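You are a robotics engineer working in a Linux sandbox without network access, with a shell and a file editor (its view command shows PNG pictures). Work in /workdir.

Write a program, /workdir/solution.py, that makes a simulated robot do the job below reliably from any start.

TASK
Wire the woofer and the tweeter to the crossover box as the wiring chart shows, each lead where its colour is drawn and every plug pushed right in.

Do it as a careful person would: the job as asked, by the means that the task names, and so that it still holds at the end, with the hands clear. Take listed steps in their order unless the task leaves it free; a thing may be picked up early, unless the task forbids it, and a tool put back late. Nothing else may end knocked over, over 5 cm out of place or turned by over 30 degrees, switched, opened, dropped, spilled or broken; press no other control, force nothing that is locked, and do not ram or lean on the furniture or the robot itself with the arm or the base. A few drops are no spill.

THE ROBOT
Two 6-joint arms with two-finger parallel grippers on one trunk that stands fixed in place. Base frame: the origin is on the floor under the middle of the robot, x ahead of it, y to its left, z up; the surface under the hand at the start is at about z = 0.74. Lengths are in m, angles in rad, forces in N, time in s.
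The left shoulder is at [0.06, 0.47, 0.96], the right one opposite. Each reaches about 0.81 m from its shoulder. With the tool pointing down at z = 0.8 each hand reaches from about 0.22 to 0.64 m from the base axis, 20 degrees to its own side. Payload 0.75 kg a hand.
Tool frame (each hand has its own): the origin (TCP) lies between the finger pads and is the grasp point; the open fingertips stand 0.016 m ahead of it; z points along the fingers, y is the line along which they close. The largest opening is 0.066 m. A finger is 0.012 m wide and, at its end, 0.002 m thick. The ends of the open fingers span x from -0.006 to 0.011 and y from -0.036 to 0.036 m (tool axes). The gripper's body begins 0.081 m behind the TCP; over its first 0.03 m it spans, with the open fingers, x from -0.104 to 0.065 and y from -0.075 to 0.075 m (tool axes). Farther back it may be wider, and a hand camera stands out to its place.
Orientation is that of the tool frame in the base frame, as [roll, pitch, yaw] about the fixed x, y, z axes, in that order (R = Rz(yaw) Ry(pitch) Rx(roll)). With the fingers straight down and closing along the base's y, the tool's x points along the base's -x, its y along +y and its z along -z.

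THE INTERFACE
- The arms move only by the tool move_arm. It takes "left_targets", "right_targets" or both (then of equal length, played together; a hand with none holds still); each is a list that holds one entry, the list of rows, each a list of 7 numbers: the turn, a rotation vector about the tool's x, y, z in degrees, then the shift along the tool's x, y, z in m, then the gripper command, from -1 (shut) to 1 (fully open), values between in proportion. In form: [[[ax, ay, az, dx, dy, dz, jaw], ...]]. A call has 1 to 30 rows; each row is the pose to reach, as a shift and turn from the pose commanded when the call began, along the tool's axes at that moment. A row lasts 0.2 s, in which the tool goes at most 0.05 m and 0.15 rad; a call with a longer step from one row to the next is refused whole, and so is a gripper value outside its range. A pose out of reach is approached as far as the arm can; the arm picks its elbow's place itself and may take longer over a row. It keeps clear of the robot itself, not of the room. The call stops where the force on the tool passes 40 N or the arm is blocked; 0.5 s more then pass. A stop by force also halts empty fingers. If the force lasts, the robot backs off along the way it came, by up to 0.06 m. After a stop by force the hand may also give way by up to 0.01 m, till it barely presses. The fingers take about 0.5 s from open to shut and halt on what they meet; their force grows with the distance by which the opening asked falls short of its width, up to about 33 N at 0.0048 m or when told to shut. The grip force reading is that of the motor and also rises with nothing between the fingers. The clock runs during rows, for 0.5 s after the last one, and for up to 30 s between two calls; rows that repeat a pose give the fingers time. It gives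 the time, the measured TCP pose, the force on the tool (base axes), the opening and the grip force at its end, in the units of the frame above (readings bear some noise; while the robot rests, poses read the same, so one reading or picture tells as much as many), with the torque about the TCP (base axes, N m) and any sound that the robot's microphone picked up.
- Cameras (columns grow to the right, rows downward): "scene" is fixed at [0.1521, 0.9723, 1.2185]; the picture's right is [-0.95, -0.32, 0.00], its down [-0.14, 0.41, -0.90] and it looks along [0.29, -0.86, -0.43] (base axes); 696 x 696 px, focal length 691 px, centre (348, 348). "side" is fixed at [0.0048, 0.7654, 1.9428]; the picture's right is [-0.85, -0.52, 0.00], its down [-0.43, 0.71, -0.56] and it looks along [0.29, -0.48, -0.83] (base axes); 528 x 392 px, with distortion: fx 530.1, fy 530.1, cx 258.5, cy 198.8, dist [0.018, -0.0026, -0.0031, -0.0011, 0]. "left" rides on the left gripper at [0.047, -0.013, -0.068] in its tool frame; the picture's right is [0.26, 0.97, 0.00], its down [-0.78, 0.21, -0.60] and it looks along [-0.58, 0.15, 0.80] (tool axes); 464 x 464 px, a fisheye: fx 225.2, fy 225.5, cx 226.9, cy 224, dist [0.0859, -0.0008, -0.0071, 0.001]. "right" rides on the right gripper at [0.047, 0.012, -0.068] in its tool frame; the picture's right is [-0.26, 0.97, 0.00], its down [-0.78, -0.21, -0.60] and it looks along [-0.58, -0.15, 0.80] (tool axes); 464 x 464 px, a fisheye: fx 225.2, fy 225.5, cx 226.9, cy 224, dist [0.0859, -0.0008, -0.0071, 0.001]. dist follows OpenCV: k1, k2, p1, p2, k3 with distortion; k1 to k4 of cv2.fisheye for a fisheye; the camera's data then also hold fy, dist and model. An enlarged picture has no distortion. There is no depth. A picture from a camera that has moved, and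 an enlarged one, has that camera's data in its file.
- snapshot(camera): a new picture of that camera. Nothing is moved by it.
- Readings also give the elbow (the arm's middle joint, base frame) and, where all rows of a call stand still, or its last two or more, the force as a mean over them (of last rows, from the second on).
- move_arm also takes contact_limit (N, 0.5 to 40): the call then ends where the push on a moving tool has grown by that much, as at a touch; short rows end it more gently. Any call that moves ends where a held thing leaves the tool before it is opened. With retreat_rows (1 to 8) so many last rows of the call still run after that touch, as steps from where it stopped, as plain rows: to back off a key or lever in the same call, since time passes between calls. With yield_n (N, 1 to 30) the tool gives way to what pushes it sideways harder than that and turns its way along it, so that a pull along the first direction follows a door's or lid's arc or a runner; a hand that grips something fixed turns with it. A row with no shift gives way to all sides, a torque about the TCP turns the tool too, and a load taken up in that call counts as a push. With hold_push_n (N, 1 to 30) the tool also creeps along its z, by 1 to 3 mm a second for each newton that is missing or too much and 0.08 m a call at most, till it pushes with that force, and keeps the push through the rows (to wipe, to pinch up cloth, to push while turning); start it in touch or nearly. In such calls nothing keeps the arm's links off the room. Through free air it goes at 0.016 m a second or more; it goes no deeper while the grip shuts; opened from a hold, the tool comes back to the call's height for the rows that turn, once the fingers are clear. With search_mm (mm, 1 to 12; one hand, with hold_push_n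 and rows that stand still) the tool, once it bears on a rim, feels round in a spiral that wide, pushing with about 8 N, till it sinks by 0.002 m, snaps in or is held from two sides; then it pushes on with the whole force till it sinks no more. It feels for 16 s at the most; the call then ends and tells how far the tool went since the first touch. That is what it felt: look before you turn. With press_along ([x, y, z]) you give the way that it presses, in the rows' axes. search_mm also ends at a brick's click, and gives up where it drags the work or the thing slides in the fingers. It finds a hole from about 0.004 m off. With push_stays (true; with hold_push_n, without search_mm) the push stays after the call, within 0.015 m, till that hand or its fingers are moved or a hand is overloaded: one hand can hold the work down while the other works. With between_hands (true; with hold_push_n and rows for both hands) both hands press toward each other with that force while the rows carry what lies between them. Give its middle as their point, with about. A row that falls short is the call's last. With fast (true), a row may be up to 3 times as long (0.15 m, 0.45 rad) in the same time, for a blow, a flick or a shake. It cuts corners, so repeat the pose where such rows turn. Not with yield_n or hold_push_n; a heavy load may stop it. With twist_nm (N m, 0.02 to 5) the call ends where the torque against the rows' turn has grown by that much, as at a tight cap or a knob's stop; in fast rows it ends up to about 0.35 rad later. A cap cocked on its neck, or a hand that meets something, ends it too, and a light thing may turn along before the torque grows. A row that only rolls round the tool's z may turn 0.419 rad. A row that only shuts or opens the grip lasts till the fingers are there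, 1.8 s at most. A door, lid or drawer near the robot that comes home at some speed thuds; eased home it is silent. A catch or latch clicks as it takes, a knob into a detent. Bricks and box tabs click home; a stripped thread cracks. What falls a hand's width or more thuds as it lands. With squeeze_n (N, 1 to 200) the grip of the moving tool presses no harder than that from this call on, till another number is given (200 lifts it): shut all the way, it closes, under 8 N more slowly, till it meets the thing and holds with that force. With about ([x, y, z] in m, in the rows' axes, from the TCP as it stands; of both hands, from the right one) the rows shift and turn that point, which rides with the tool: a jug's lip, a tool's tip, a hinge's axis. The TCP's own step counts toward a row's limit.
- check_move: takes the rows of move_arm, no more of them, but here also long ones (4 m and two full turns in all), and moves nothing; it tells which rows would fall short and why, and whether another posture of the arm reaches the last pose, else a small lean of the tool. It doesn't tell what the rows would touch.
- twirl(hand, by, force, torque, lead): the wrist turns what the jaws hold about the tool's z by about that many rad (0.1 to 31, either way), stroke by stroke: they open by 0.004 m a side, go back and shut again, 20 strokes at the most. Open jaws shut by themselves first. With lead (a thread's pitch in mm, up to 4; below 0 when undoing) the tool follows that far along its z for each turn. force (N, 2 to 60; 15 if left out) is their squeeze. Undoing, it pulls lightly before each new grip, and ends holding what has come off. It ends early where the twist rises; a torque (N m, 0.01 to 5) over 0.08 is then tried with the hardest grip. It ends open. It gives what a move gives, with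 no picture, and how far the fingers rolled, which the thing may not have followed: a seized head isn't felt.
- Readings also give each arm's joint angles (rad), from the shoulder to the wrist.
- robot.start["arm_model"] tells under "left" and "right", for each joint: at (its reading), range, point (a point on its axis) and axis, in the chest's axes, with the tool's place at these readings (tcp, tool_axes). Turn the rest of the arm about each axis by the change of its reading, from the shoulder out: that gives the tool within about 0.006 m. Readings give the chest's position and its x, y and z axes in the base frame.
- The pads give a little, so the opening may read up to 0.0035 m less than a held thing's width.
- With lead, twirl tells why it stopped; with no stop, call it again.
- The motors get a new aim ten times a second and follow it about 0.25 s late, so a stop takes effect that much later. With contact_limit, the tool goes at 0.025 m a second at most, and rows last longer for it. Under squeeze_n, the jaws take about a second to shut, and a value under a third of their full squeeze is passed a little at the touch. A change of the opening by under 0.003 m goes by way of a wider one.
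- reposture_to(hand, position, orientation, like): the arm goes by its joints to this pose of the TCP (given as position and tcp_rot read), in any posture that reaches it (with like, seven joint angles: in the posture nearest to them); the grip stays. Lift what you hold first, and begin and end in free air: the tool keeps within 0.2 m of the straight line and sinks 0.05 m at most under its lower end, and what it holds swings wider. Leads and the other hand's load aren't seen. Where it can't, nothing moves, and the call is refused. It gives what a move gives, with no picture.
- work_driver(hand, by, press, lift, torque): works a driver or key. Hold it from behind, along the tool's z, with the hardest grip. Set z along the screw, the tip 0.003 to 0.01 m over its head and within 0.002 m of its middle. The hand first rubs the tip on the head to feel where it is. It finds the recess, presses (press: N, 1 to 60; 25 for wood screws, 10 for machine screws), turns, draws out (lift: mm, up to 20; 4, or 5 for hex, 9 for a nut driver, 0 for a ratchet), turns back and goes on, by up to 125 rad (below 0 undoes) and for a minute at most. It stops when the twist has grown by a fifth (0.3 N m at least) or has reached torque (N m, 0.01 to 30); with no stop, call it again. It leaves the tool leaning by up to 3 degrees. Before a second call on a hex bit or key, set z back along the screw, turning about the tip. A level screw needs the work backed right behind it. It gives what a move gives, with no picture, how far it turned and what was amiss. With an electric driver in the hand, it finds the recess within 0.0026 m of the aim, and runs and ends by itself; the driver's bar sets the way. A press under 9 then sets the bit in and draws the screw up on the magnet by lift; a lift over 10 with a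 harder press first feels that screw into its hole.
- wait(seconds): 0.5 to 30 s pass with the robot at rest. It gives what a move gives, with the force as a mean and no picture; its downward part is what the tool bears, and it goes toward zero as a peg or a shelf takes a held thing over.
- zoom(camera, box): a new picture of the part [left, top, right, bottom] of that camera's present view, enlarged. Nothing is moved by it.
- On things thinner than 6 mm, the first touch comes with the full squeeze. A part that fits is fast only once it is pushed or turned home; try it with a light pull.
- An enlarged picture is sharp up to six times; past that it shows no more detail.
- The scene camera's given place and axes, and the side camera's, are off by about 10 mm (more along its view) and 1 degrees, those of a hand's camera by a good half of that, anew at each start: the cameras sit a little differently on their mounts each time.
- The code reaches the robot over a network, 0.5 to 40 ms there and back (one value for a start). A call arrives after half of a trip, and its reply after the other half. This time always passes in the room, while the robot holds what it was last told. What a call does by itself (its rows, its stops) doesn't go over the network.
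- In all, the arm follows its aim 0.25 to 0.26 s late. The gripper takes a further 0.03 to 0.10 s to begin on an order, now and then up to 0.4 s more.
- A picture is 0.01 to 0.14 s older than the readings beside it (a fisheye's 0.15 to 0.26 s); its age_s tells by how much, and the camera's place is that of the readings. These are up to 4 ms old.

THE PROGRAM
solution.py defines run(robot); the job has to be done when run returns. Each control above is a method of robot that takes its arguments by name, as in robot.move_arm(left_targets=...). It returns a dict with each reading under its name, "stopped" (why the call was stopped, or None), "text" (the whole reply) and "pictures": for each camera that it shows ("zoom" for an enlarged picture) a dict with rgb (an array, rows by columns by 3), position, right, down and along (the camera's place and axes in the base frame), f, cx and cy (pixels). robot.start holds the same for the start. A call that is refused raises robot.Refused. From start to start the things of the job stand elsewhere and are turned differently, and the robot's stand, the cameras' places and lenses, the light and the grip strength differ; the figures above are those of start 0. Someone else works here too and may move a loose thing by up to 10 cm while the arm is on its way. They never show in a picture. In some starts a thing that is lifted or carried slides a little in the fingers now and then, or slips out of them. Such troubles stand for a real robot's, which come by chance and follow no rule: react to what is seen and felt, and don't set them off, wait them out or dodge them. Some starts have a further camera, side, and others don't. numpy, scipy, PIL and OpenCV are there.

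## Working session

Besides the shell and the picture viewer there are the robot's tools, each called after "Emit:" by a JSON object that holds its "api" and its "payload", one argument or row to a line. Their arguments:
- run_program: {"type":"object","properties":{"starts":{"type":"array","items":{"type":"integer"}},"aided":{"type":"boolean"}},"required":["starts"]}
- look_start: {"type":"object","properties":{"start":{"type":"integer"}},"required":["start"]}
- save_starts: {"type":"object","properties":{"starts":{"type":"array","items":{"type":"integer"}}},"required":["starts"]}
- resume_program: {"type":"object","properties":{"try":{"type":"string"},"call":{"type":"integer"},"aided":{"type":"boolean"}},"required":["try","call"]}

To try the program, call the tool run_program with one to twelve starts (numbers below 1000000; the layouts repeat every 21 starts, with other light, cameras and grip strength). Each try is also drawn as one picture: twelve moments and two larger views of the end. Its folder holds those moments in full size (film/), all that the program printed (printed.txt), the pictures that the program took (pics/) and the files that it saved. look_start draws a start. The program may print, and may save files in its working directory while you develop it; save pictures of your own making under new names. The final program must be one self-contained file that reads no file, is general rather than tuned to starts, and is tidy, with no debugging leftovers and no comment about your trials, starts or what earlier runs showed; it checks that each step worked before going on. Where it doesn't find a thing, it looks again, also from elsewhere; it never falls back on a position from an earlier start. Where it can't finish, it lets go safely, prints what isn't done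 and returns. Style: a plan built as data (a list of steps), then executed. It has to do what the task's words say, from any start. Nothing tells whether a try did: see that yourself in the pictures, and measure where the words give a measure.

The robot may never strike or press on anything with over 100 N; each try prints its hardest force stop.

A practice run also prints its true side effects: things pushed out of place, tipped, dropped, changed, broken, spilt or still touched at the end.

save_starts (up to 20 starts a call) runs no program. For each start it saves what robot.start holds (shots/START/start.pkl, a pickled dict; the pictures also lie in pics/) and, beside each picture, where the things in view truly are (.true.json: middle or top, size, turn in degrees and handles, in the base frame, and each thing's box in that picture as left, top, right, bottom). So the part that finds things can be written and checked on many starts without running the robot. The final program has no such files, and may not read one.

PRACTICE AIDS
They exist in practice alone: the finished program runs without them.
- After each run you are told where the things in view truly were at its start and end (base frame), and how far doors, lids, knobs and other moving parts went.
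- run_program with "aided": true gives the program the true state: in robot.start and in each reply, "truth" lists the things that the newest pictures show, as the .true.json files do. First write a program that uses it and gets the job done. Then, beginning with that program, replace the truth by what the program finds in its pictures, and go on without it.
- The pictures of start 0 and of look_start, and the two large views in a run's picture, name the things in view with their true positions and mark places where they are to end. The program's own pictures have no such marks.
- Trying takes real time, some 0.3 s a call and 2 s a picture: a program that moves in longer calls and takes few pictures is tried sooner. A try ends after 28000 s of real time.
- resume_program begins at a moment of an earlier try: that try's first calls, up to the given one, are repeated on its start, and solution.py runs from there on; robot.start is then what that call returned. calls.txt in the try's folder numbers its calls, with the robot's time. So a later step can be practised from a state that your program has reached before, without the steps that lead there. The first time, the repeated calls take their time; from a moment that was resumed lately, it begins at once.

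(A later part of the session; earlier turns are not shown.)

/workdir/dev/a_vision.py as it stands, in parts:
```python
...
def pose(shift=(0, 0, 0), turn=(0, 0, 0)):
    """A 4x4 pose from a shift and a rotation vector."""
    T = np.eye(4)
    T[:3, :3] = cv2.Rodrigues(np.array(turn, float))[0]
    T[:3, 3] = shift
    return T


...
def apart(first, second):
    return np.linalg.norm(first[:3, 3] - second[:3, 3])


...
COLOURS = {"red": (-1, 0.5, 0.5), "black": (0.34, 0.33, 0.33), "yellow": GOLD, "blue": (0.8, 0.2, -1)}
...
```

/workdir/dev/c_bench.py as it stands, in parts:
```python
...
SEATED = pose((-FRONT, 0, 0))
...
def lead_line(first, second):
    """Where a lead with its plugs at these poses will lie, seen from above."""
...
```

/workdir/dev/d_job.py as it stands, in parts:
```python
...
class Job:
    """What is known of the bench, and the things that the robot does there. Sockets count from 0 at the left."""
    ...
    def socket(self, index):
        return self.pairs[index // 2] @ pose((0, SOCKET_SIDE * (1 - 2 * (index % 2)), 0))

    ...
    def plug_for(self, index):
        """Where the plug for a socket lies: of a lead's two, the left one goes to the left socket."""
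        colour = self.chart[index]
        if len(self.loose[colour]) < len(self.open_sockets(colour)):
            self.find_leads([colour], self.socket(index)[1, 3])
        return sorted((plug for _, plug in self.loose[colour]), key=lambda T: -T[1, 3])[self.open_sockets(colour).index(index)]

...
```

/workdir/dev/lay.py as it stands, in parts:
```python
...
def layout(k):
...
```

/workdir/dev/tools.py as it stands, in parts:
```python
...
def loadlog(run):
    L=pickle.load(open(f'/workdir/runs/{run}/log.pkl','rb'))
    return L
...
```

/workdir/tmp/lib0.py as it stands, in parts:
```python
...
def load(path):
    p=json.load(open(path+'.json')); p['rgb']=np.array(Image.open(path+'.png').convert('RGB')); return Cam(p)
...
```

View /workdir/tmp/m.jpg

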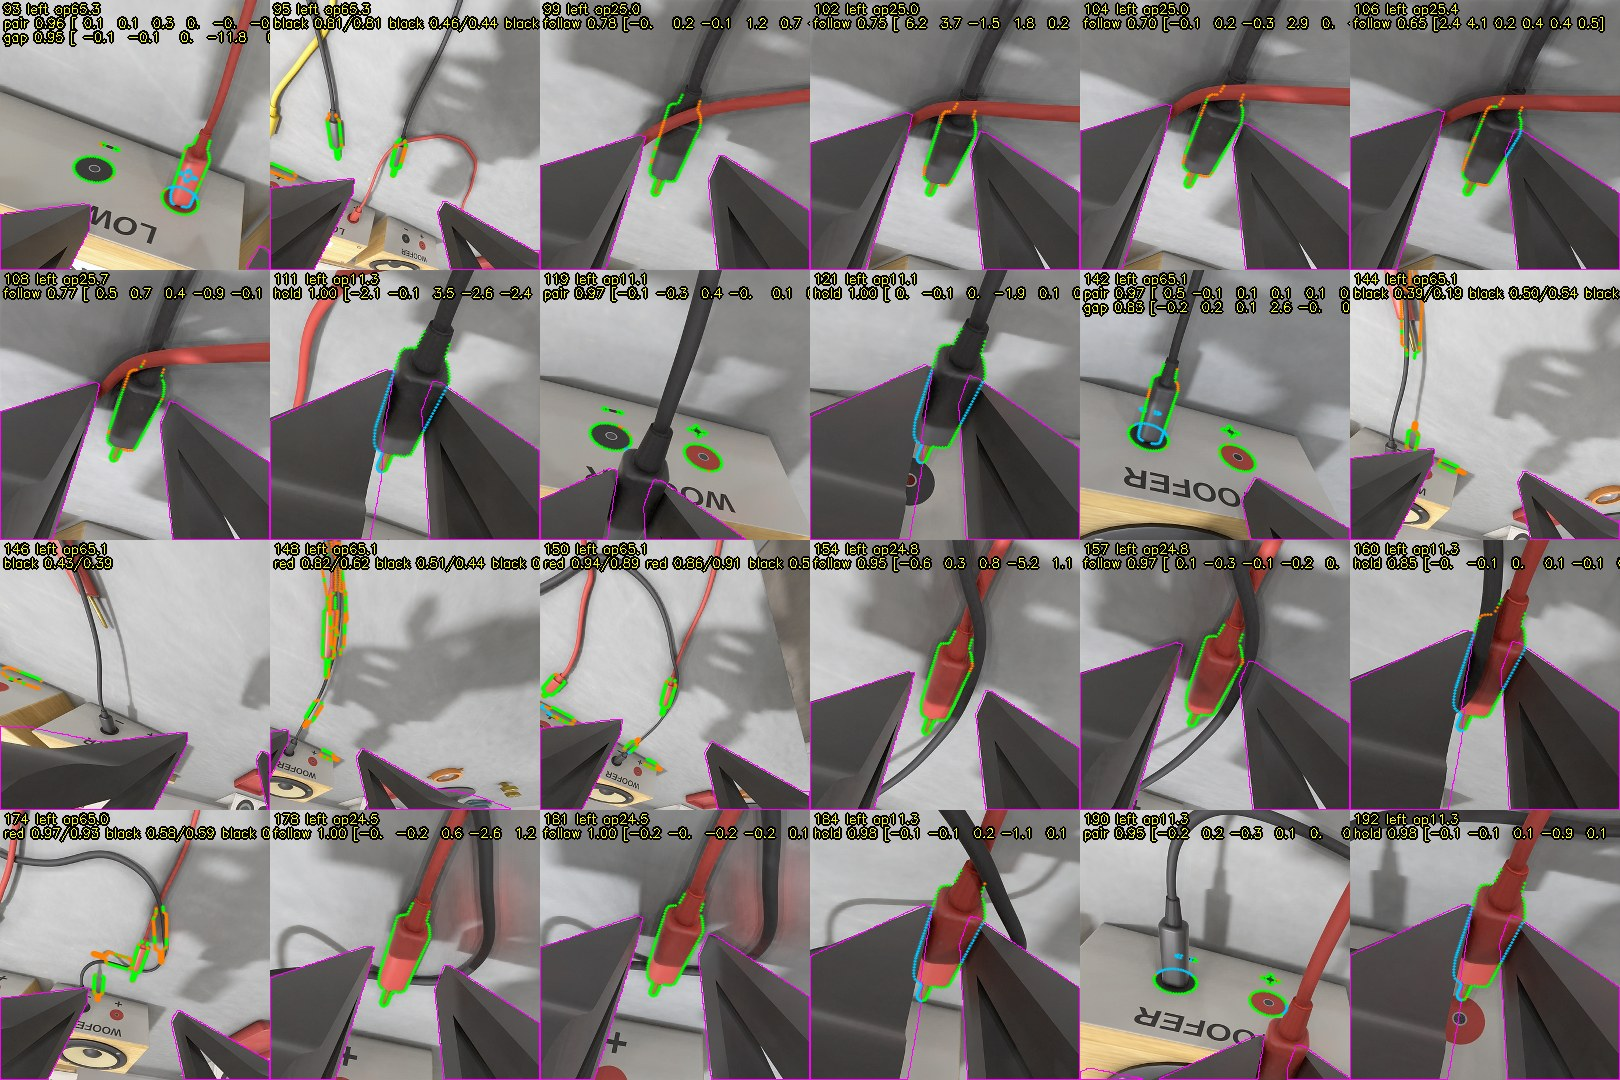

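```bash
cd /workdir/dev; python3 tl.py 030_start267 93 122 full | cut -c1-220 | head -60; sed -n 105,122p ../runs/030_start267/calls.txt | cut -c1-200; cat tr.py
```

```text
    93 pair 1  0.96 [ 0.1  0.1  0.3  0.  -0.  -0.1]
    93 gap 2  0.95 [ -0.1  -0.1   0.  -11.8   0.2   0.1]
93 t=158 the black plug in woofer -
    95 plugs [('black', np.float64(0.81), array([404., -41.]), 21), ('black', np.float64(0.46), array([516., -99.]), -87), ('black', np.float64(0.79), array([378.,  36.]), 22), ('black', np.float64(0.78), array([378.,  3
    95 hold left cost 0.09 lean -0 pitch 16 skew 0 op 25 at [378.  36.] 22
    99 follow  black 0.78 [-0.   0.2 -0.1  1.2  0.7 -0.2]
    102 follow  black 0.75 [ 6.2  3.7 -1.5  1.8  0.2  1.7]
    104 follow  black 0.70 [-0.1  0.2 -0.3  2.9  0.  -0.6]
    106 follow  black 0.65 [2.4 4.1 0.2 0.4 0.4 0.5]
    108 follow  black 0.77 [ 0.5  0.7  0.4 -0.9 -0.1  0.2]
    111 hold  black 1.00 [-2.1 -0.1  3.5 -2.6 -2.4  0.2]
    112 tug 1.4 [-1.2  1.8 -4.4]
    113 tug 0.0 [ 0.1  1.  -3.3]
    114 tug 0.0 [ 4.  -5.9 -0.9]
    115 tug 0.3 [ 3.1 -5.5 -1.2]
    116 tug 0.0 [ 5.1 -5.5 -0.6]
    117 tug 0.1 [ 5.2 -5.2 -0.6]
    119 pair 0  0.97 [-0.1 -0.3  0.4 -0.   0.1  0. ]
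    121 hold  black 1.00 [ 0.  -0.1  0.  -1.9  0.1  0.5]
      122 run [-14.4   0.8  -0.2] [-4.1  3.3  1.6] 0
t 945.4
105 175.2 s move_arm
106 175.2 s zoom
107 177.8 s move_arm
108 177.8 s zoom
109 179.6 s move_arm
110 182.2 s move_arm
111 182.2 s zoom
112 183.8 s move_arm
113 184.7 s move_arm
114 185.8 s move_arm
115 186.7 s move_arm
116 187.7 s move_arm
117 188.6 s move_arm
118 189.9 s move_arm
119 189.9 s zoom
120 192.4 s move_arm
121 192.4 s zoom
122 193.6 s move_arm
"""tr.py RUN first last [colours]: true places of plugs over time (printed when they change)"""
from tools import *
run=sys.argv[1]
if not os.path.exists('/workdir/runs/'+run): run=os.path.basename(sorted(glob.glob('/workdir/runs/'+run+'*'))[-1])
L=loadlog(run); a,b=int(sys.argv[2]),int(sys.argv[3]); cols=sys.argv[4].split(',') if len(sys.argv)>4 else ['red','black','yellow','blue']
prev={}
for e in L:
    if not a<=e['call']<=b or not e.get('truth'): continue
    for c in cols:
        P=[t for t in e['truth'] if t['name']==c+' plug']
        cur=[(np.round(np.array(t['centre'])*1000),round(t.get('yaw',0)),t.get('tilt')) for t in P]
        new=[p for p in cur if not any(np.abs(p[0]-q[0]).max()<6 for q in prev.get(c,[]))]
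        if new:
            print(e['call'],e['kind'],c,[(p[0].astype(int).tolist(),p[1],p[2]) for p in cur])
            prev[c]=cur if len(cur)==2 else cur+prev.get(c,[])[:1]
```

```bash
cd /workdir/runs/030_start267/film; python3 -c "
from PIL import Image
ims=[Image.open(f) for f in ['03_116s.png','04_165s.png','05_236s.png','06_332s.png']]
print(ims[0].size)
w,h=ims[0].size
M=Image.new('RGB',(2*w,2*h))
for i,im in enumerate(ims): M.paste(im,((i%2)*w,(i//2)*h))
M.save('/workdir/tmp/m.jpg',quality=88)"
```

```text
(640, 400)
```

View /workdir/tmp/m.jpg

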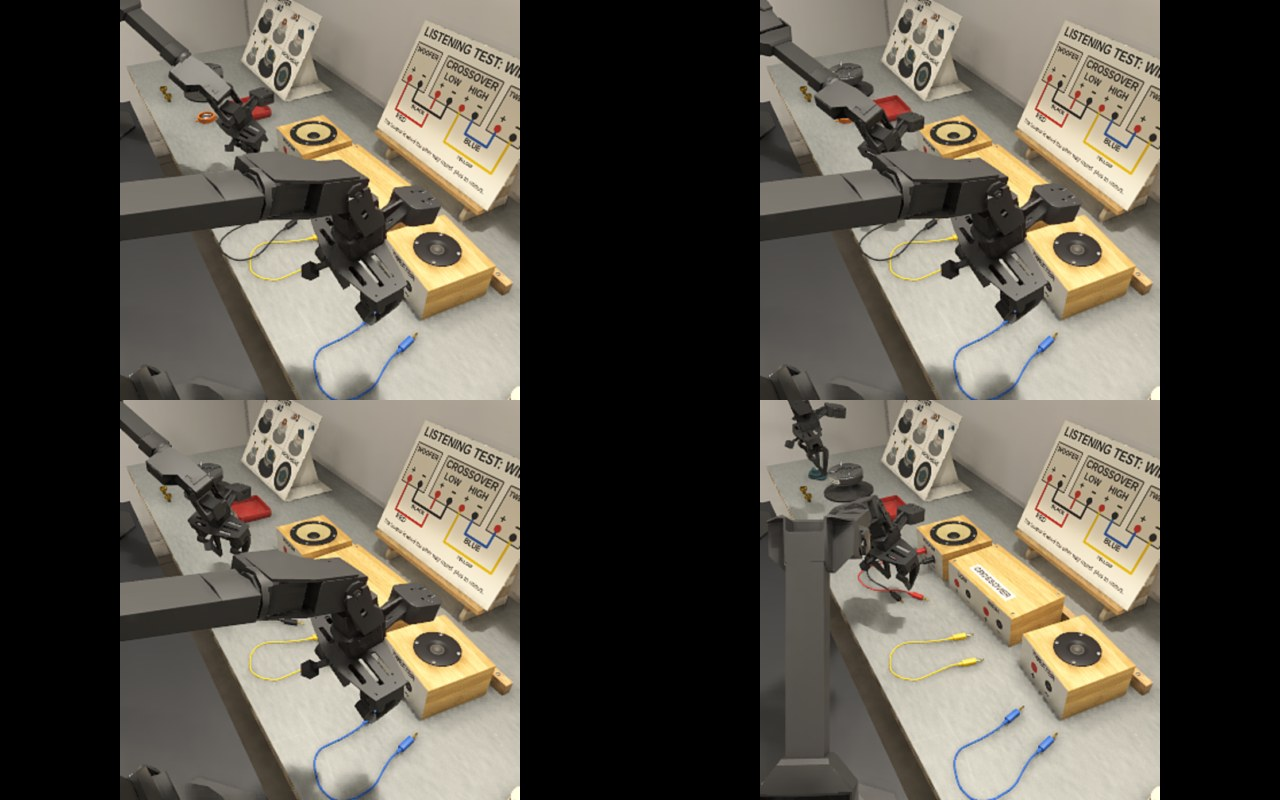

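```bash
cd /workdir/dev; python3 tr.py 030_start267 40 160 red,black; python3 - <<'E'
from tools import *
L=loadlog('030_start267')
for e in L:
    if e['kind']=='send' and 99<=e['call']<=113:
        r=e['reply']; print(e['call'],np.round(r['left_position'],4),r['left_wrist_force'],r.get('left_mean force'),r.get('heard'),r['left_grip_width'])
    if e['kind']=='back' and 99<=e['call']<=113: print(e['back'])
E
```

```text
40 look red [([406, 245, 746], -74, 90), ([429, 168, 746], -74, 90)]
40 look black [([380, 38, 746], -68, 90), ([405, -39, 746], -70, 90)]
61 send red [([406, 245, 746], -74, 90), ([383, 153, 789], -73, 91)]
63 send red [([406, 245, 746], -74, 90), ([383, 153, 821], -74, 91)]
64 send red [([405, 247, 747], -74, 90), ([382, 154, 853], -73, 91)]
65 send red [([405, 247, 747], -71, 90), ([398, 123, 856], -77, 91)]
66 send red [([406, 246, 747], -60, 90), ([416, 91, 854], -80, 91)]
67 send red [([406, 244, 747], -51, 90), ([430, 61, 852], -84, 91)]
68 send red [([407, 243, 747], -40, 90), ([446, 30, 854], -87, 92)]
69 send red [([407, 241, 747], -31, 90), ([482, 31, 854], -88, 91)]
71 send red [([410, 239, 746], -29, 90), ([461, 30, 779], -88, 91)]
74 send red [([410, 238, 746], -30, 90), ([472, 31, 779], -87, 92)]
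76 send red [([410, 238, 746], -30, 90), ([478, 30, 780], -87, 92)]
79 send red [([410, 238, 746], -30, 90), ([484, 31, 779], -88, 91)]
82 send red [([410, 238, 746], -30, 90), ([491, 32, 779], -88, 92)]
87 send red [([410, 238, 746], -30, 90), ([498, 32, 779], -87, 91)]
101 send red [([408, 230, 746], -27, 90), ([498, 32, 780], -87, 91)]
105 send black [([382, 47, 746], -66, 90), ([405, -39, 746], -70, 90)]
109 send red [([383, 181, 746], -39, 90), ([498, 32, 780], -87, 90)]
110 send red [([380, 177, 746], -40, 90), ([468, 33, 747], -83, 90)]
110 send black [([344, 35, 786], -66, 93), ([406, -39, 746], -70, 89)]
112 send red [([370, 163, 746], -40, 89), ([459, 32, 749], -78, 80)]
112 send black [([343, 37, 817], -67, 93), ([406, -39, 746], -70, 89)]
113 send red [([357, 145, 749], -41, 76), ([436, 22, 750], -66, 72)]
113 send black [([343, 35, 854], -66, 93), ([407, -42, 747], -70, 89)]
114 send red [([352, 142, 746], -47, 90), ([439, 14, 746], -82, 90)]
114 send black [([369, 63, 857], -72, 93), ([406, -39, 746], -74, 90)]
115 send black [([391, 97, 853], -79, 93), ([406, -38, 747], -98, 90)]
116 send black [([417, 125, 855], -85, 92), ([407, -38, 747], -103, 90)]
117 send black [([440, 156, 854], -90, 92), ([406, -38, 747], -101, 90)]
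118 send red [([354, 143, 746], -60, 90), ([457, 22, 747], -105, 89)]
118 send black [([476, 158, 855], -91, 92), ([405, -38, 747], -126, 90)]
120 send black [([456, 157, 781], -90, 92), ([407, -35, 746], -132, 90)]
122 send black [([462, 157, 779], -91, 92), ([407, -35, 746], -132, 90)]
124 send black [([471, 156, 780], -91, 92), ([407, -35, 746], -132, 90)]
127 send black [([477, 156, 779], -90, 91), ([407, -35, 746], -132, 90)]
130 send black [([484, 156, 779], -91, 92), ([407, -35, 746], -132, 90)]
135 send black [([490, 156, 779], -91, 91), ([407, -35, 746], -132, 90)]
159 send red [([316, 124, 789], -60, 91), ([439, 22, 748], -134, 84)]
159 send black [([493, 156, 780], -89, 90), ([386, -22, 747], -132, 90)]
100 [0.37 0.04 0.77] [-3.6, 5.8, 1.4] None None 0.025
101 [0.38 0.04 0.76] [-1.5, 1.2, 2.6] [-1.54, 1.48, 2.66] None 0.025
103 [0.38 0.04 0.76] [2.2, -7.1, 1.4] [1.12, -4.71, 0.51] None 0.025
105 [0.38 0.04 0.76] [3.3, -9.2, 0.4] [2.83, -8.53, 1.36] None 0.0254
107 [0.38 0.05 0.76] [3.1, -7.9, 0.3] [2.69, -8.46, 0.94] None 0.0257
109 [0.38 0.05 0.76] [0.8, -5.1, -0.7] [1.85, -5.45, 0.09] None 0.0114
[-0.04 -0.02 -0.  ]
110 [0.34 0.04 0.8 ] [0.7, -2.9, -3.4] [1.71, -2.38, -3.06] pop 0.0113
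112 [0.34 0.04 0.83] [-1.2, 1.8, -4.4] None None 0.0113
113 [0.34 0.04 0.87] [0.1, 1.0, -3.3] None None 0.0113
```

```bash
cd /workdir/dev; cat tools.py; cat > t51.py <<'E'
from tools import *
from collections import Counter
C=Counter(); n=0
for d in sorted(glob.glob('/workdir/runs/0*')):
    run=os.path.basename(d)
    if int(run[:3])<17 or not os.path.exists(d+'/log.pkl'): continue
    try: L=loadlog(run)
    except Exception as ex: print(run,'ERR',ex); continue
    n+=1; step=''; last=None
    for e in L:
        if e['kind']=='step' and e.get('what')=='begin': step=e['name']
        if e['kind']=='send':
            h=e['reply'].get('heard')
            if h:
                C[h]+=1
                if 'snap' != h: print(run,int(run.split('start')[1])%21,e['call'],h,'|',step,'| after',last)
            if e['reply'].get('stopped'): print(run,int(run.split('start')[1])%21,e['call'],'STOP',e['reply']['stopped'][:70],'|',step,'| after',last)
        elif e['kind'] not in('go','look'): last=e['kind']+':'+str(e.get('what',''))
print(n,C)
E
timeout 560 python3 t51.py 2>&1 | cut -c1-200
```

```text
import sys, pickle, json, glob, os
sys.path.insert(0,'/workdir/dev')
from PIL import Image
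import numpy as np, cv2
np.set_printoptions(linewidth=200,suppress=True,precision=2)
def loadpic(path):
    p=json.load(open(path+'.json')); p['rgb']=np.array(Image.open(path+'.png').convert('RGB')); return p
def given(p):
    T=np.eye(4); u,_,v=np.linalg.svd(np.array([p['right'],p['down'],p['along']],float).T); T[:3,:3]=u@v; T[:3,3]=p['position']; return T
def montage(ims,cols,size=464,out='/workdir/tmp/m.jpg'):
    o=[]
    for im in ims:
        im=np.clip(im,0,255).astype(np.uint8)
        if im.ndim==2: im=np.dstack([im]*3)
        h,w=im.shape[:2]; k=size/max(h,w)
        im=cv2.resize(im,(int(w*k),int(h*k)),interpolation=cv2.INTER_AREA if k<1 else cv2.INTER_CUBIC)
        c=np.zeros((size,size,3),np.uint8); c[:im.shape[0],:im.shape[1]]=im; o.append(c)
    while len(o)%cols: o.append(np.zeros_like(o[0]))
    Image.fromarray(np.vstack([np.hstack(o[i:i+cols]) for i in range(0,len(o),cols)])).save(out,quality=88)
def draw(view,fits=(),hidden=None,text='',gamma=0.8,k=1):
    im=(255*np.clip(view.rgb/255,0,1)**gamma).astype(np.uint8).copy()
    if k!=1: im=cv2.resize(im,None,fx=k,fy=k,interpolation=cv2.INTER_CUBIC)
    if hidden is not None:
        cv2.drawContours(im,[(c*k).astype(np.int32) for c in cv2.findContours((hidden>.5).astype(np.uint8),cv2.RETR_LIST,cv2.CHAIN_APPROX_NONE)[0]],-1,(255,0,255),1)
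    for f in fits:
        q=view.project(f.points@f.pose[:3,:3].T+f.pose[:3,3])*k
        for p,g,s in zip(q,f.good,f.seen):
            if np.all(np.abs(p)<5000): cv2.circle(im,(int((p[0]-.5)*16),int((p[1]-.5)*16)),14,(0,255,0) if g else (255,128,0) if s else (0,200,255),-1,cv2.LINE_AA,4)
    for i,t in enumerate(text.split('\n')): cv2.putText(im,t,(3,13+14*i),0,0.42,(0,0,0),3); cv2.putText(im,t,(3,13+14*i),0,0.42,(255,255,0),1)
    return im
def loadlog(run):
    L=pickle.load(open(f'/workdir/runs/{run}/log.pkl','rb'))
    return L
def pic_of(e):
    p=dict(e['pic']); p['rgb']=cv2.imdecode(p['rgb'],1); return p
def ns(*parts):
    import types
    m=types.ModuleType('ns_'+str(len(sys.modules))); sys.modules[m.__name__]=m; g=m.__dict__; g['note']=lambda *a,**k:None
    for p in parts: exec(compile(open('/workdir/dev/'+p).read(),p,'exec'),g)
    return {k:v for k,v in g.items() if k[:2]!='__'}
def plot(series,xl,yl,title='',size=300,lines=False):
    im=np.full((size,size,3),255,np.uint8)
    f=lambda x,y:(int((x-xl[0])/(xl[1]-xl[0])*size),int(size-(y-yl[0])/(yl[1]-yl[0])*size))
    cv2.line(im,f(0,yl[0]),f(0,yl[1]),(180,)*3); cv2.line(im,f(xl[0],0),f(xl[1],0),(180,)*3); cv2.rectangle(im,(0,0),(size-1,size-1),(0,0,0))
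    cols=[(255,0,0),(0,0,255),(0,160,0),(200,120,0),(160,0,160),(0,160,160)]
    for k,(X,Y) in enumerate(series):
        P=[f(np.clip(x,*xl),np.clip(y,*yl)) for x,y in zip(X,Y)]
        for p in P: cv2.circle(im,p,2,cols[k%6],-1)
        if lines: cv2.polylines(im,[np.array(P)],False,cols[k%6])
    cv2.putText(im,title,(3,12),0,.4,(0,0,0)); return im
017_start27 6 229 STOP stopped in row 3 (left hand): the force on the tool passed its limit a | the black plug in LOW - | after step:push
017_start47 5 153 STOP stopped in row 1 (left hand): the force on the tool passed its limit a | the red plug in LOW + | after fit:follow
019_start49 7 76 pop | the black plug in woofer - | after trial:
019_start49 7 190 pop | the black plug in LOW - | after trial:
019_start49 7 211 pop | the black plug in LOW - | after trial:
019_start49 7 251 pop | the black plug in LOW - | after trial:
019_start49 7 310 pop | the red plug in LOW + | after trial:
019_start49 7 329 pop | the red plug in LOW + | after trial:
019_start49 7 351 pop | the red plug in LOW + | after trial:
019_start49 7 370 pop | the red plug in LOW + | after trial:
019_start49 7 597 pop | the blue plug in HIGH - | after trial:
019_start49 7 635 pop | the blue plug in HIGH - | after trial:
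019_start49 7 656 pop | the blue plug in HIGH - | after trial:
019_start49 7 727 pop | the yellow plug in tweeter - | after trial:
019_start49 7 748 pop | the yellow plug in tweeter - | after trial:
019_start49 7 799 pop | the yellow plug in tweeter - | after trial:
019_start49 7 799 STOP stopped in row 5 (right hand): the arm was blocked; the commanded pose | the yellow plug in tweeter - | after trial:
019_start49 7 887 pop | the yellow plug in HIGH + | after trial:
019_start49 7 921 pop | the yellow plug in HIGH + | after trial:
019_start49 7 945 pop | the yellow plug in HIGH + | after trial:
019_start49 7 1022 pop | the blue plug in tweeter + | after trial:
019_start49 7 1043 pop | the blue plug in tweeter + | after trial:
019_start49 7 1067 pop | the blue plug in tweeter + | after trial:
019_start49 7 1087 pop | the blue plug in tweeter + | after trial:
019_start54 12 81 pop | the black plug in woofer - | after trial:
019_start54 12 101 pop | the black plug in woofer - | after trial:
019_start54 12 121 pop | the black plug in woofer - | after trial:
019_start54 12 141 pop | the black plug in woofer - | after trial:
019_start54 12 200 pop | the black plug in LOW - | after trial:
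019_start54 12 220 pop | the black plug in LOW - | after trial:
019_start54 12 241 pop | the black plug in LOW - | after trial:
019_start54 12 267 pop | the black plug in LOW - | after trial:
019_start54 12 324 pop | the red plug in LOW + | after trial:
019_start54 12 345 pop | the red plug in LOW + | after trial:
019_start54 12 445 pop | the red plug in woofer + | after trial:
019_start54 12 467 pop | the red plug in woofer + | after trial:
019_start54 12 486 pop | the red plug in woofer + | after trial:
019_start54 12 506 pop | the red plug in woofer + | after trial:
019_start54 12 573 pop | the yellow plug in HIGH + | after trial:
019_start54 12 595 pop | the yellow plug in HIGH + | after trial:
019_start54 12 618 pop | the yellow plug in HIGH + | after trial:
019_start54 12 692 pop | the blue plug in tweeter + | after trial:
019_start54 12 712 pop | the blue plug in tweeter + | after trial:
019_start54 12 731 pop | the blue plug in tweeter + | after trial:
019_start54 12 752 pop | the blue plug in tweeter + | after trial:
019_start54 12 809 pop | the yellow plug in tweeter - | after trial:
019_start54 12 828 pop | the yellow plug in tweeter - | after trial:
019_start54 12 848 pop | the yellow plug in tweeter - | after trial:
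019_start54 12 867 pop | the yellow plug in tweeter - | after trial:
019_start54 12 925 pop | the blue plug in HIGH - | after trial:
019_start54 12 950 pop | the blue plug in HIGH - | after trial:
019_start54 12 973 pop | the blue plug in HIGH - | after trial:
019_start54 12 994 pop | the blue plug in HIGH - | after trial:
019_start57 15 90 pop | the red plug in LOW + | after trial:
019_start57 15 111 pop | the red plug in LOW + | after trial:
019_start57 15 130 pop | the red plug in LOW + | after trial:
019_start57 15 150 pop | the red plug in LOW + | after trial:
019_start57 15 209 pop | the red plug in woofer + | after trial:
019_start57 15 229 pop | the red plug in woofer + | after trial:
019_start57 15 248 pop | the red plug in woofer + | after trial:
019_start57 15 269 pop | the red plug in woofer + | after trial:
019_start57 15 357 pop | the black plug in woofer - | after trial:
019_start57 15 377 pop | the black plug in woofer - | after trial:
019_start57 15 398 pop | the black plug in woofer - | after trial:
019_start57 15 418 pop | the black plug in woofer - | after trial:
019_start57 15 479 pop | the black plug in LOW - | after trial:
019_start57 15 508 pop | the black plug in LOW - | after trial:
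019_start57 15 527 pop | the black plug in LOW - | after trial:
019_start57 15 547 pop | the black plug in LOW - | after trial:
019_start57 15 608 pop | the yellow plug in HIGH + | after trial:
019_start57 15 627 pop | the yellow plug in HIGH + | after trial:
019_start57 15 647 pop | the yellow plug in HIGH + | after trial:
019_start57 15 668 pop | the yellow plug in HIGH + | after trial:
019_start57 15 726 pop | the blue plug in HIGH - | after trial:
019_start57 15 746 pop | the blue plug in HIGH - | after trial:
019_start57 15 765 pop | the blue plug in HIGH - | after trial:
019_start57 15 787 pop | the blue plug in HIGH - | after trial:
019_start57 15 855 STOP stopped in row 9 (right hand): the held thing left the tool; the comma | the blue plug in tweeter + | after lay:
019_start57 15 1133 pop | the yellow plug in tweeter - | after trial:
019_start57 15 1154 pop | the yellow plug in tweeter - | after trial:
019_start57 15 1173 pop | the yellow plug in tweeter - | after trial:
019_start57 15 1192 pop | the yellow plug in tweeter - | after trial:
019_start59 17 81 pop | the red plug in woofer + | after trial:
019_start59 17 101 pop | the red plug in woofer + | after trial:
019_start59 17 121 pop | the red plug in woofer + | after trial:
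019_start59 17 141 pop | the red plug in woofer + | after trial:
019_start59 17 198 pop | the black plug in LOW - | after trial:
019_start59 17 219 pop | the black plug in LOW - | after trial:
019_start59 17 239 pop | the black plug in LOW - | after trial:
019_start59 17 267 pop | the black plug in LOW - | after trial:
019_start59 17 326 pop | the red plug in LOW + | after trial:
019_start59 17 346 pop | the red plug in LOW + | after trial:
019_start59 17 369 pop | the red plug in LOW + | after trial:
019_start59 17 389 pop | the red plug in LOW + | after trial:
019_start59 17 447 pop | the black plug in woofer - | after trial:
019_start59 17 468 pop | the black plug in woofer - | after trial:
019_start59 17 488 pop | the black plug in woofer - | after trial:
019_start59 17 508 pop | the black plug in woofer - | after trial:
019_start59 17 572 pop | the yellow plug in HIGH + | after trial:
019_start59 17 597 pop | the yellow plug in HIGH + | after trial:
019_start59 17 616 pop | the yellow plug in HIGH + | after trial:
019_start59 17 635 pop | the yellow plug in HIGH + | after trial:
019_start59 17 709 pop | the blue plug in HIGH - | after trial:
019_start59 17 743 pop | the blue plug in HIGH - | after trial:
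019_start59 17 773 pop | the blue plug in HIGH - | after trial:
019_start59 17 833 pop | the blue plug in tweeter + | after trial:
019_start59 17 853 pop | the blue plug in tweeter + | after trial:
019_start59 17 875 pop | the blue plug in tweeter + | after trial:
019_start59 17 895 pop | the blue plug in tweeter + | after trial:
019_start59 17 953 pop | the yellow plug in tweeter - | after trial:
019_start59 17 975 pop | the yellow plug in tweeter - | after trial:
019_start59 17 995 pop | the yellow plug in tweeter - | after trial:
019_start59 17 1014 pop | the yellow plug in tweeter - | after trial:
020_start104 20 178 STOP stopped in row 3 (left hand): the arm was blocked; the commanded pose  | the red plug in LOW + | after trouble:
020_start49 7 128 STOP stopped in row 1 (left hand): the force on the tool passed its limit a | the red plug in LOW + | after fit:follow
023_start110 5 247 STOP stopped in row 3 (left hand): the force on the tool passed its limit a | the red plug in LOW + | after tug:
023_start110 5 668 STOP stopped in row 3 (right hand): the force on the tool passed its limit  | the yellow plug in HIGH + | after tug:
023_start110 5 677 STOP stopped in row 1 (right hand): the force on the tool passed its limit  | the yellow plug in HIGH + | after hold:
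023_start110 5 683 STOP stopped in row 5 (right hand): the force on the tool passed its limit  | the yellow plug in HIGH + | after hold:
023_start110 5 690 STOP stopped in row 1 (right hand): the force on the tool passed its limit  | the yellow plug in HIGH + | after hold:
024_start104 20 1099 STOP stopped in row 3 (right hand): the force on the tool passed its limit  | the blue plug in tweeter + | after step:push
024_start104 20 1142 STOP stopped in row 3 (right hand): the force on the tool passed its limit  | the blue plug in tweeter + | after step:push
024_start104 20 1300 STOP stopped in row 3 (right hand): the force on the tool passed its limit  | the yellow plug in tweeter - | after step:run
024_start104 20 1329 thud | the yellow plug in tweeter - | after tug:
024_start104 20 1339 STOP stopped in row 3 (right hand): the force on the tool passed its limit  | the yellow plug in tweeter - | after step:run
027_start126 0 230 thud | the red plug in woofer + | after tug:
027_start126 0 292 thud | the yellow plug in HIGH + | after tug:
027_start132 6 180 thud | the red plug in LOW + | after tug:
027_start137 11 62 thud | the black plug in woofer - | after tug:
027_start137 11 340 thud | the blue plug in HIGH - | after tug:
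027_start145 19 205 thud | the yellow plug in HIGH + | after tug:
027_start145 19 268 thud | the black plug in woofer - | after tug:
027_start145 19 333 thud | the blue plug in HIGH - | after tug:
028_start139 13 393 thud | the yellow plug in HIGH + | after tug:
028_start141 15 64 thud | the red plug in LOW + | after fit:hold
028_start141 15 300 thud | the yellow plug in HIGH + | after tug:
028_start201 12 63 thud | the black plug in woofer - | after tug:
028_start201 12 174 thud | the black plug in LOW - | after tug:
028_start208 19 62 thud | the black plug in LOW - | after tug:
028_start208 19 170 thud | the red plug in woofer + | after tug:
028_start212 2 211 thud | the black plug in LOW - | after tug:
028_start212 2 359 thud | the blue plug in HIGH - | after tug:
030_start267 15 110 pop | the black plug in woofer - | after back:
030_start267 15 515 STOP stopped in row 4 (left hand): the force on the tool passed its limit a | the red plug in LOW + | after fit:follow
030_start267 15 528 STOP stopped in row 4 (left hand): the force on the tool passed its limit a | the red plug in LOW + | after fit:follow
030_start267 15 546 STOP stopped in row 1 (left hand): the force on the tool passed its limit a | the red plug in LOW + | after fit:follow
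111 Counter({'snap': 991, 'pop': 110, 'thud': 18})
```

```bash
cd /workdir/dev; cat t16.py; timeout 500 python3 t16.py 2>&1 | cut -c1-200
```

```text
"""reach and order on the layouts"""
from lay import *
from types import SimpleNamespace as S
import time, types
m=types.ModuleType('sol'); sys.modules['sol']=m
m.note=lambda *a,**k:None
for p in ('a_vision.py','b_arm.py','c_bench.py','d_job.py'): exec(compile(open('/workdir/dev/'+p).read(),p,'exec'),m.__dict__)
globals().update({k:v for k,v in m.__dict__.items() if k[:2]!='__'})
for k in range(21):
    try: pairs,loose,leads,box,T=layout(k)
    except KeyError: continue
    job=Job(S(start=pickle.load(open(f'/workdir/shots/{k}/start.pkl','rb'))))
    job.pairs=pairs; job.chart=('red','black','red','black','yellow','blue','blue','yellow')
    job.loose={c:[(1,p@pose((-.015,0,0))) for p in v] for c,v in loose.items()}
    if any(len(v)!=2 for v in loose.values()): print(k,'incomplete'); continue
    order=[s.arguments[0] for s in job.wiring_steps()]
    out=''; more=''
    for i in order:
        p=job.plug_for(i); holds=job.socket_holds(i); h=job.best_hold(p,holds)
        out+=f" {i}:{h.arm.side[0]}{np.arctan2(h.plug[2,0],-h.plug[0,0])/DEG:.0f}/{abs(h.lean)/DEG:.0f}/{h.skew/DEG:.0f}{"n" if h.opening<AJAR else ""}({h.cost:.1f}/{easiest(holds).cost:.1f})"
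        if h.cost>easiest(holds).cost+1.5:
            t=time.time(); mh=job.moving_hold(p,i); mh.arm.read=mh.arm.posture(p@inv(mh.taken))
            job.loose[job.chart[i]]=[e for e in job.loose[job.chart[i]] if e[1] is not p]
            s=job.free_spot(mh); h=job.best_hold(s,holds)
            more+=f"\n      move {i} by {mh.arm.side} ({mh.cost:.1f}) {dict(job.grips_tried)} {p[:2,3]} {yaw_of(p)/DEG:.0f} -> {s[:2,3]} {yaw_of(s)/DEG:.0f} then {h.arm.side} {h.cost:.1f}  {time.time()-t:.1f}s"
        job.loose[job.chart[i]]=[e for e in job.loose[job.chart[i]] if e[1] is not p]
        job.gaps[i]=0
    print(k,out+more)
0  1:l16/0/0(0.1/0.1) 3:l16/0/0(0.1/0.1) 2:l16/0/0(0.1/0.1) 0:l16/0/12(0.2/0.1) 4:l16/0/0(0.1/0.1) 7:r21/0/12(0.3/0.1) 5:l26/0/-12(0.5/0.2) 6:r16/0/0(0.1/0.1)
1  0:l16/0/0(0.1/0.1) 2:l16/0/0(0.1/0.1) 1:l16/0/0(0.1/0.1) 3:l16/10/0(0.2/0.2) 4:r16/0/0(0.1/0.1) 5:r16/0/-12(0.2/0.1) 6:r16/0/-12(0.4/0.1) 7:r16/0/0(0.1/0.1)
2  1:l16/0/0(0.1/0.1) 2:l16/0/0(0.1/0.1) 0:l16/0/0(0.1/0.1) 3:l16/0/0(0.1/0.1) 7:r26/0/24(0.6/0.2) 5:l37/10/0(0.8/0.5) 6:r21/10/0(0.3/0.3) 4:l21/10/0(0.2/0.2)
3  0:l16/0/0(0.1/0.1) 2:l21/10/0(0.3/0.3) 1:l16/0/0(0.1/0.1) 3:r21/10/0(0.2/0.2) 4:r16/0/0(0.1/0.1) 5:r16/0/0(0.1/0.1) 7:r16/0/0(0.1/0.1) 6:r16/0/0(0.2/0.1)
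4  0:l16/0/0(0.1/0.1) 1:l16/0/0(0.1/0.1) 2:l16/0/0(0.1/0.1) 3:l16/10/0(0.2/0.2) 4:r21/10/0(0.3/0.3) 5:r16/10/0(0.2/0.2) 7:r16/0/0(0.1/0.1) 6:r16/0/0(0.2/0.1)
5  1:l16/0/0(0.1/0.1) 2:l16/0/12(0.2/0.1) 3:l16/10/0(0.2/0.2) 0:l16/0/12(0.4/0.1) 4:r16/0/0(0.1/0.1) 5:r16/0/0(0.3/0.1) 6:r16/0/12(0.2/0.1) 7:r16/0/0(0.1/0.1)
6  0:l16/0/0(0.1/0.1) 1:l16/0/0(0.1/0.1) 2:l16/0/0(0.1/0.1) 3:l16/0/0(0.1/0.1) 4:l21/10/0(0.2/0.2) 5:l31/10/-24(14.1/0.5) 6:r21/10/0(0.2/0.2) 7:r16/0/0(0.2/0.1)
      move 5 by right (0.0) {(5, np.float64(0.002)): 1} [ 0.46 -0.09] 8 -> [ 0.47 -0.06] -20 then left 0.8  2.2s
7  1:l16/0/0(0.1/0.1) 2:l16/0/-12(0.4/0.1) 3:l16/0/0(0.1/0.1) 0:l16/0/-12(0.3/0.1) 5:r21/20/0(0.4/0.4) 7:r16/0/0(0.1/0.1) 4:l21/10/0(0.2/0.2) 6:r16/0/0(0.1/0.1)
8  0:l16/0/-12(0.4/0.1) 1:l16/0/0(0.1/0.1) 2:l26/0/-12(0.5/0.1) 3:l16/0/0(0.1/0.1) 4:l16/0/0(0.1/0.1) 5:l21/0/0(0.2/0.2) 7:r16/0/0(0.1/0.1) 6:r16/0/0(0.1/0.1)
9  0:l16/0/0(0.1/0.1) 1:l16/0/0(0.2/0.1) 2:l26/20/0(0.7/0.7) 3:r26/20/0(0.6/0.6) 7:r16/0/0(0.1/0.1) 5:r31/0/12(0.4/0.1) 4:r21/10/0(0.2/0.2) 6:r16/0/0(0.1/0.1)
11  1:l16/0/0(0.1/0.1) 2:l16/0/0(0.2/0.1) 0:l16/0/0(0.1/0.1) 3:l16/10/0(0.2/0.2) 4:r26/10/0(0.3/0.3) 7:r16/0/0(0.1/0.1) 5:r16/10/0(0.2/0.2) 6:r16/0/-12(0.3/0.1)
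12  1:l16/0/0(0.1/0.1) 2:l16/0/12(0.2/0.1) 3:l16/10/0(0.2/0.2) 0:l16/0/12(0.4/0.1) 4:r16/0/0(0.1/0.1) 6:r16/0/0(0.1/0.1) 7:r16/0/0(0.1/0.1) 5:r16/0/0(0.1/0.1)
13  0:l16/0/0(0.1/0.1) 1:l16/0/0(0.1/0.1) 2:l16/0/0(0.1/0.1) 3:l16/10/0(0.2/0.2) 6:r16/0/0(0.1/0.1) 4:r21/10/0(0.3/0.3) 7:r16/0/0(0.1/0.1) 5:r16/10/0(0.2/0.2)
14  1:l16/0/0(0.1/0.1) 0:l16/0/-12(0.4/0.1) 3:l16/10/0(0.2/0.2) 2:l16/0/12(0.3/0.1) 6:r16/10/0(0.2/0.2) 7:r16/0/0(0.1/0.1) 5:r31/28/0(1.0/1.0) 4:l21/20/0(0.5/0.5)
15  2:l21/10/0(0.2/0.2) 1:l16/0/0(0.1/0.1) 0:l16/0/0(0.1/0.1) 3:r21/10/0(0.3/0.3) 4:r16/0/0(0.1/0.1) 5:r16/0/-12(0.3/0.1) 7:r16/0/0(0.1/0.1) 6:r16/0/12(0.3/0.1)
16  3:r21/10/0(0.3/0.3) 2:l21/10/0(0.3/0.3) 1:l16/0/0(0.1/0.1) 0:l16/0/0(0.1/0.1) 4:r16/0/0(0.1/0.1) 5:r16/0/-12(0.4/0.1) 7:r16/0/0(0.1/0.1) 6:r16/0/12(0.3/0.1)
17  3:l16/10/0(0.2/0.2) 2:l16/0/0(0.1/0.1) 1:l16/0/0(0.1/0.1) 0:l16/0/0(0.1/0.1) 4:r21/20/0(0.4/0.4) 5:r16/10/0(0.2/0.2) 7:r16/0/0(0.1/0.1) 6:r16/0/0(0.1/0.1)
18  1:l16/0/0(0.1/0.1) 2:l16/0/0(0.1/0.1) 0:l16/0/12(0.2/0.1) 3:l16/0/0(0.1/0.1) 4:l21/10/0(0.2/0.2) 5:r21/20/0(0.4/0.4) 6:r16/0/0(0.1/0.1) 7:r16/0/0(0.1/0.1)
19  3:l21/10/0(0.2/0.2) 2:l16/0/0(0.1/0.1) 0:l16/0/0(0.1/0.1) 1:l16/0/0(0.1/0.1) 4:r16/10/0(0.2/0.2) 5:r16/0/0(0.1/0.1) 7:r16/0/0(0.1/0.1) 6:r16/0/0(0.1/0.1)
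20  0:l16/0/0(0.1/0.1) 1:l16/0/0(0.1/0.1) 2:l16/0/0(0.1/0.1) 3:l16/10/0(0.2/0.2) 4:r16/0/0(0.1/0.1) 6:r16/0/0(0.1/0.1) 7:r16/0/0(0.1/0.1) 5:r16/0/0(0.1/0.1)
```

```bash
cd /workdir/dev; cat lay.py | head -40; cat > t52.py <<'E'
"""planner costs, all orders of the left four sockets"""
from lay import *
from types import SimpleNamespace as S
import time, types, itertools
m=types.ModuleType('sol'); sys.modules['sol']=m
m.note=lambda *a,**k:None
for p in ('a_vision.py','b_arm.py','c_bench.py','d_job.py'): exec(compile(open('/workdir/dev/'+p).read(),p,'exec'),m.__dict__)
globals().update({k:v for k,v in m.__dict__.items() if k[:2]!='__'})
ims=[]
for k in map(int,sys.argv[1:]):
    pairs,loose,leads,box,T=layout(k)
    job=Job(S(start=pickle.load(open(f'/workdir/shots/{k}/start.pkl','rb'))))
    job.pairs=pairs; job.chart=chart=('red','black','red','black','yellow','blue','blue','yellow')
    job.loose={c:[(1,p@pose((-.015,0,0))) for p in v] for c,v in loose.items()}
    lies=[job.plug_for(i) for i in range(8)]; goals=[job.socket(i)@SEATED for i in range(8)]
    ends={c:[i for i in range(8) if chart[i]==c] for c in COLOURS}
    print(k,'lies',[np.round(l[:2,3]*1000).astype(int).tolist() for l in lies],'goals',[np.round(l[:2,3]*1000).astype(int).tolist() for l in goals])
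    def near(index,colour,placed):
        line=lead_line(*(goals[e] if e in placed else lies[e] for e in ends[colour]))
        return np.linalg.norm(line-lies[index][:2,3],axis=1).min()
    for group in ((0,1,2,3),(4,5,6,7)):
        rows=[]
        for order in itertools.permutations(group):
            done=set(); txt=''; tot=0
            for i in order:
                c=0; t=''
                for colour in COLOURS:
                    if colour==chart[i]: continue
                    placed=done&set(ends[colour]); d=near(i,colour,placed)
                    c+=len(placed)*np.exp(-(d/0.035)**2) if placed else 0.5*np.exp(-(d/0.015)**2)
                    if d<0.05: t+=f'{colour[:3]}{len(placed)}:{d*1000:.0f} '
                for twin in set(ends[chart[i]])-done-{i}:
                    un=(goals[i][1,3]-lies[twin][1,3])*np.sign(twin-i); a=apart(goals[i],lies[twin])
                    x=3*max(0,a-0.22)+1.5*np.clip(1-un/0.06,0,1.5); c+=x
                    if x>0.02: t+=f'span{a*1000:.0f},un{un*1000:.0f} '
                done.add(i); tot+=c; txt+=f' {i}[{t.strip()}]'
            rows.append((tot,txt))
        for tot,txt in sorted(rows)[:5]: print(f'   {tot:.2f}',txt)
E
python3 t52.py 15 2 13
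```

```text
from tools import *
g=ns('a_vision.py'); globals().update(g)
def layout(k):
    things={}
    for f in glob.glob(f'/workdir/shots/{k}/pics/*.true.json'):
        d=json.load(open(f)); d=d if isinstance(d,list) else d.get('things',d)
        for t in d: things[(t['name'],tuple(t.get('centre',t.get('top',[]))))]=t
    T=list(things.values())
    box={t['name'].split()[0]:t for t in T if t['name'].endswith('box') and t['name'].split()[0] in('woofer','crossover','tweeter')}
    pairs=[]
    for n,dy in (('woofer',0),('crossover',0.064),('crossover',-0.064),('tweeter',0)):
        t=box[n]; pairs.append(level([*t['centre'][:2],0.779],(t['yaw']+90)*DEG)@pose((-0.075,dy,0)))
    loose={c:[level([*t['centre'][:2],0.746],(t['yaw']+90)*DEG)@pose((0.011,0,0)) for t in T if t['name']==c+' plug'] for c in COLOURS}
    leads={t['name'].split()[0]:t for t in T if t['name'].endswith('test lead')}
    return pairs,loose,leads,box,T
RGB=dict(red=(220,0,0),black=(0,0,0),yellow=(220,180,0),blue=(0,60,255))
def topdown(pairs,loose,leads=None,text='',W=620,H=330):
    im=np.full((H,W,3),255,np.uint8); k=W/1.15
    f=lambda p:(int((0.65-p[1])*k),int((0.75-p[0])*k))
    for P,(a,b) in zip(pairs,((.08,-.08),(.066,-.064),(.064,-.066),(.08,-.08))):
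        cv2.polylines(im,[np.array([f(p) for p in apply(P,[[0,a,0],[0,b,0],[.15,b,0],[.15,a,0]])])],True,(150,110,40))
    for i,c in enumerate(('red','black','red','black','yellow','blue','blue','yellow')):
        cv2.circle(im,f(apply(pairs[i//2],(0.005,0.026*(1-2*(i%2)),0))),4,RGB[c],-1)
    for c,ps in loose.items():
        for p in ps:
            cv2.line(im,f(apply(p,(0,0,0))),f(apply(p,(-.03,0,0))),RGB[c],6); cv2.line(im,f(apply(p,(0.018,0,0))),f(apply(p,(-.04,0,0))),RGB[c],1)
        if leads and c in leads: cv2.polylines(im,[np.array([f(p) for p in leads[c]['corners']])],True,RGB[c])
    cv2.line(im,f((.15,0)),f((.75,0)),(200,200,200)); cv2.putText(im,text,(4,16),0,.55,(0,0,0),2); cv2.rectangle(im,(0,0),(W-1,H-1),(0,0,0))
    return im
if __name__=='__main__':
    ims=[]
    for k in range(21):
        try:
            pairs,loose,leads,box,T=layout(k); ims.append(topdown(pairs,loose,leads,str(k)))
        except Exception as e: print(k,repr(e)); ims.append(np.zeros((330,620,3),np.uint8))
    Image.fromarray(np.vstack([np.hstack(ims[i:i+3]) for i in range(0,21,3)])).save('/workdir/tmp/m.jpg',quality=85)
15 lies [[402, 243], [376, 37], [425, 167], [401, -40], [438, -109], [423, -345], [442, -422], [419, -187]] goals [[490, 208], [490, 156], [493, 31], [496, -21], [500, -97], [503, -149], [495, -287], [490, -339]]
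   0.77  2[span233,un212] 1[red1:20] 3[] 0[]
   0.78  2[span233,un212] 1[red1:20] 0[] 3[]
   0.80  1[] 2[bla1:19 span233,un212] 3[] 0[]
   0.81  1[] 2[bla1:19 span233,un212] 0[] 3[]
   0.84  3[span137,un57] 2[span233,un212] 1[red1:20] 0[]
   0.99  4[] 5[span282,un273] 7[blu1:16] 6[]
   1.04  7[span238,un230] 5[yel1:21 span282,un273] 4[] 6[]
   1.10  5[span282,un273] 4[] 7[blu1:16] 6[]
   1.15  5[span282,un273] 7[blu1:16 span238,un230] 4[] 6[]
   1.21  4[] 5[span282,un273] 6[] 7[blu2:29]
2 lies [[502, 498], [447, 235], [507, 418], [421, 159], [466, 99], [487, -59], [443, -126], [440, 23]] goals [[548, 412], [546, 360], [560, 225], [560, 173], [560, 97], [560, 45], [556, -88], [552, -140]]
   0.31  1[span238,un200] 2[span281,un273] 3[yel0:43] 0[]
   0.31  1[span238,un200] 2[span281,un273] 0[] 3[yel0:43]
   0.33  3[yel0:43] 1[] 2[span281,un273] 0[]
   0.34  3[yel0:43] 2[span281,un273] 1[red1:48] 0[]
   0.34  2[span281,un273] 3[yel0:43] 1[red1:48] 0[]
   0.85  7[blu0:45 span256,un239] 5[yel1:38] 6[yel1:37] 4[]
   1.29  7[blu0:45 span256,un239] 5[yel1:38] 4[] 6[yel2:33]
   1.42  5[] 7[blu1:12 span256,un239] 6[yel1:37] 4[]
   1.47  4[] 7[blu0:45] 5[yel2:37] 6[yel2:33]
   1.49  6[span82,un29] 7[blu1:45 span256,un239] 5[yel1:38] 4[]
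13 lies [[373, 294], [394, 113], [393, 217], [428, 54], [431, -24], [353, -81], [363, -159], [454, -99]] goals [[498, 304], [504, 252], [493, 109], [496, 57], [500, -19], [503, -71], [485, -192], [485, -244]]
   0.85  1[] 2[bla1:19] 3[] 0[]
   0.90  0[] 1[] 2[bla1:19] 3[]
   0.90  1[] 0[] 2[bla1:19] 3[]
   0.91  1[] 2[bla1:19] 0[] 3[]
   1.06  2[] 1[red1:7] 3[] 0[]
   0.74  6[yel0:45] 4[] 7[] 5[yel2:35]
   0.77  6[yel0:45] 7[span229,un220] 4[] 5[yel2:35]
   0.90  4[] 6[yel1:46] 7[] 5[yel2:35]
   1.11  6[yel0:45] 7[span229,un220] 5[yel1:13] 4[]
   1.41  5[yel0:33] 6[yel0:45] 4[] 7[blu2:25]
```

```bash
cd /workdir/runs; for d in 02[2-6]_* 029_* 030_*; do s=${d#*start}; l=$((s%21)); t=$(tail -1 $d/calls.txt | awk '{print $2}'); n=$(grep -c ': ' $d/printed.txt); echo "$l ${d%%_*} $t $n"; done | sort -n | awk '{a[$1]=a[$1]" "$2":"int($3)"/"$4} END{for(k=0;k<21;k++) print k, a[k]}'
```

```text
0 
1  029:553/0
2  026:617/0 029:1266/8 030:580/0 030:600/0
3  026:536/0
4  026:573/0 029:539/0
5  023:3362/42 024:629/1 024:683/2 026:577/1 030:577/0
6  022:865/9 029:617/0
7  023:609/1 026:549/0 030:610/2 030:625/2
8  022:768/8 024:661/5 025:596/4 026:555/0 029:543/0
9  023:1125/5 026:641/0
10  025:707/4 029:560/0
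11 
12  025:795/9 026:613/1 029:618/1 030:586/1
13  029:866/6 030:679/3 030:786/3
14  026:565/0
15  023:667/2 029:895/4 030:616/1 030:915/6 030:945/6
16  026:554/0 029:568/0
17  026:529/0
18  029:544/0
19 
20  022:764/8 024:2174/30 025:597/2 026:546/0 029:544/0 030:546/0
```

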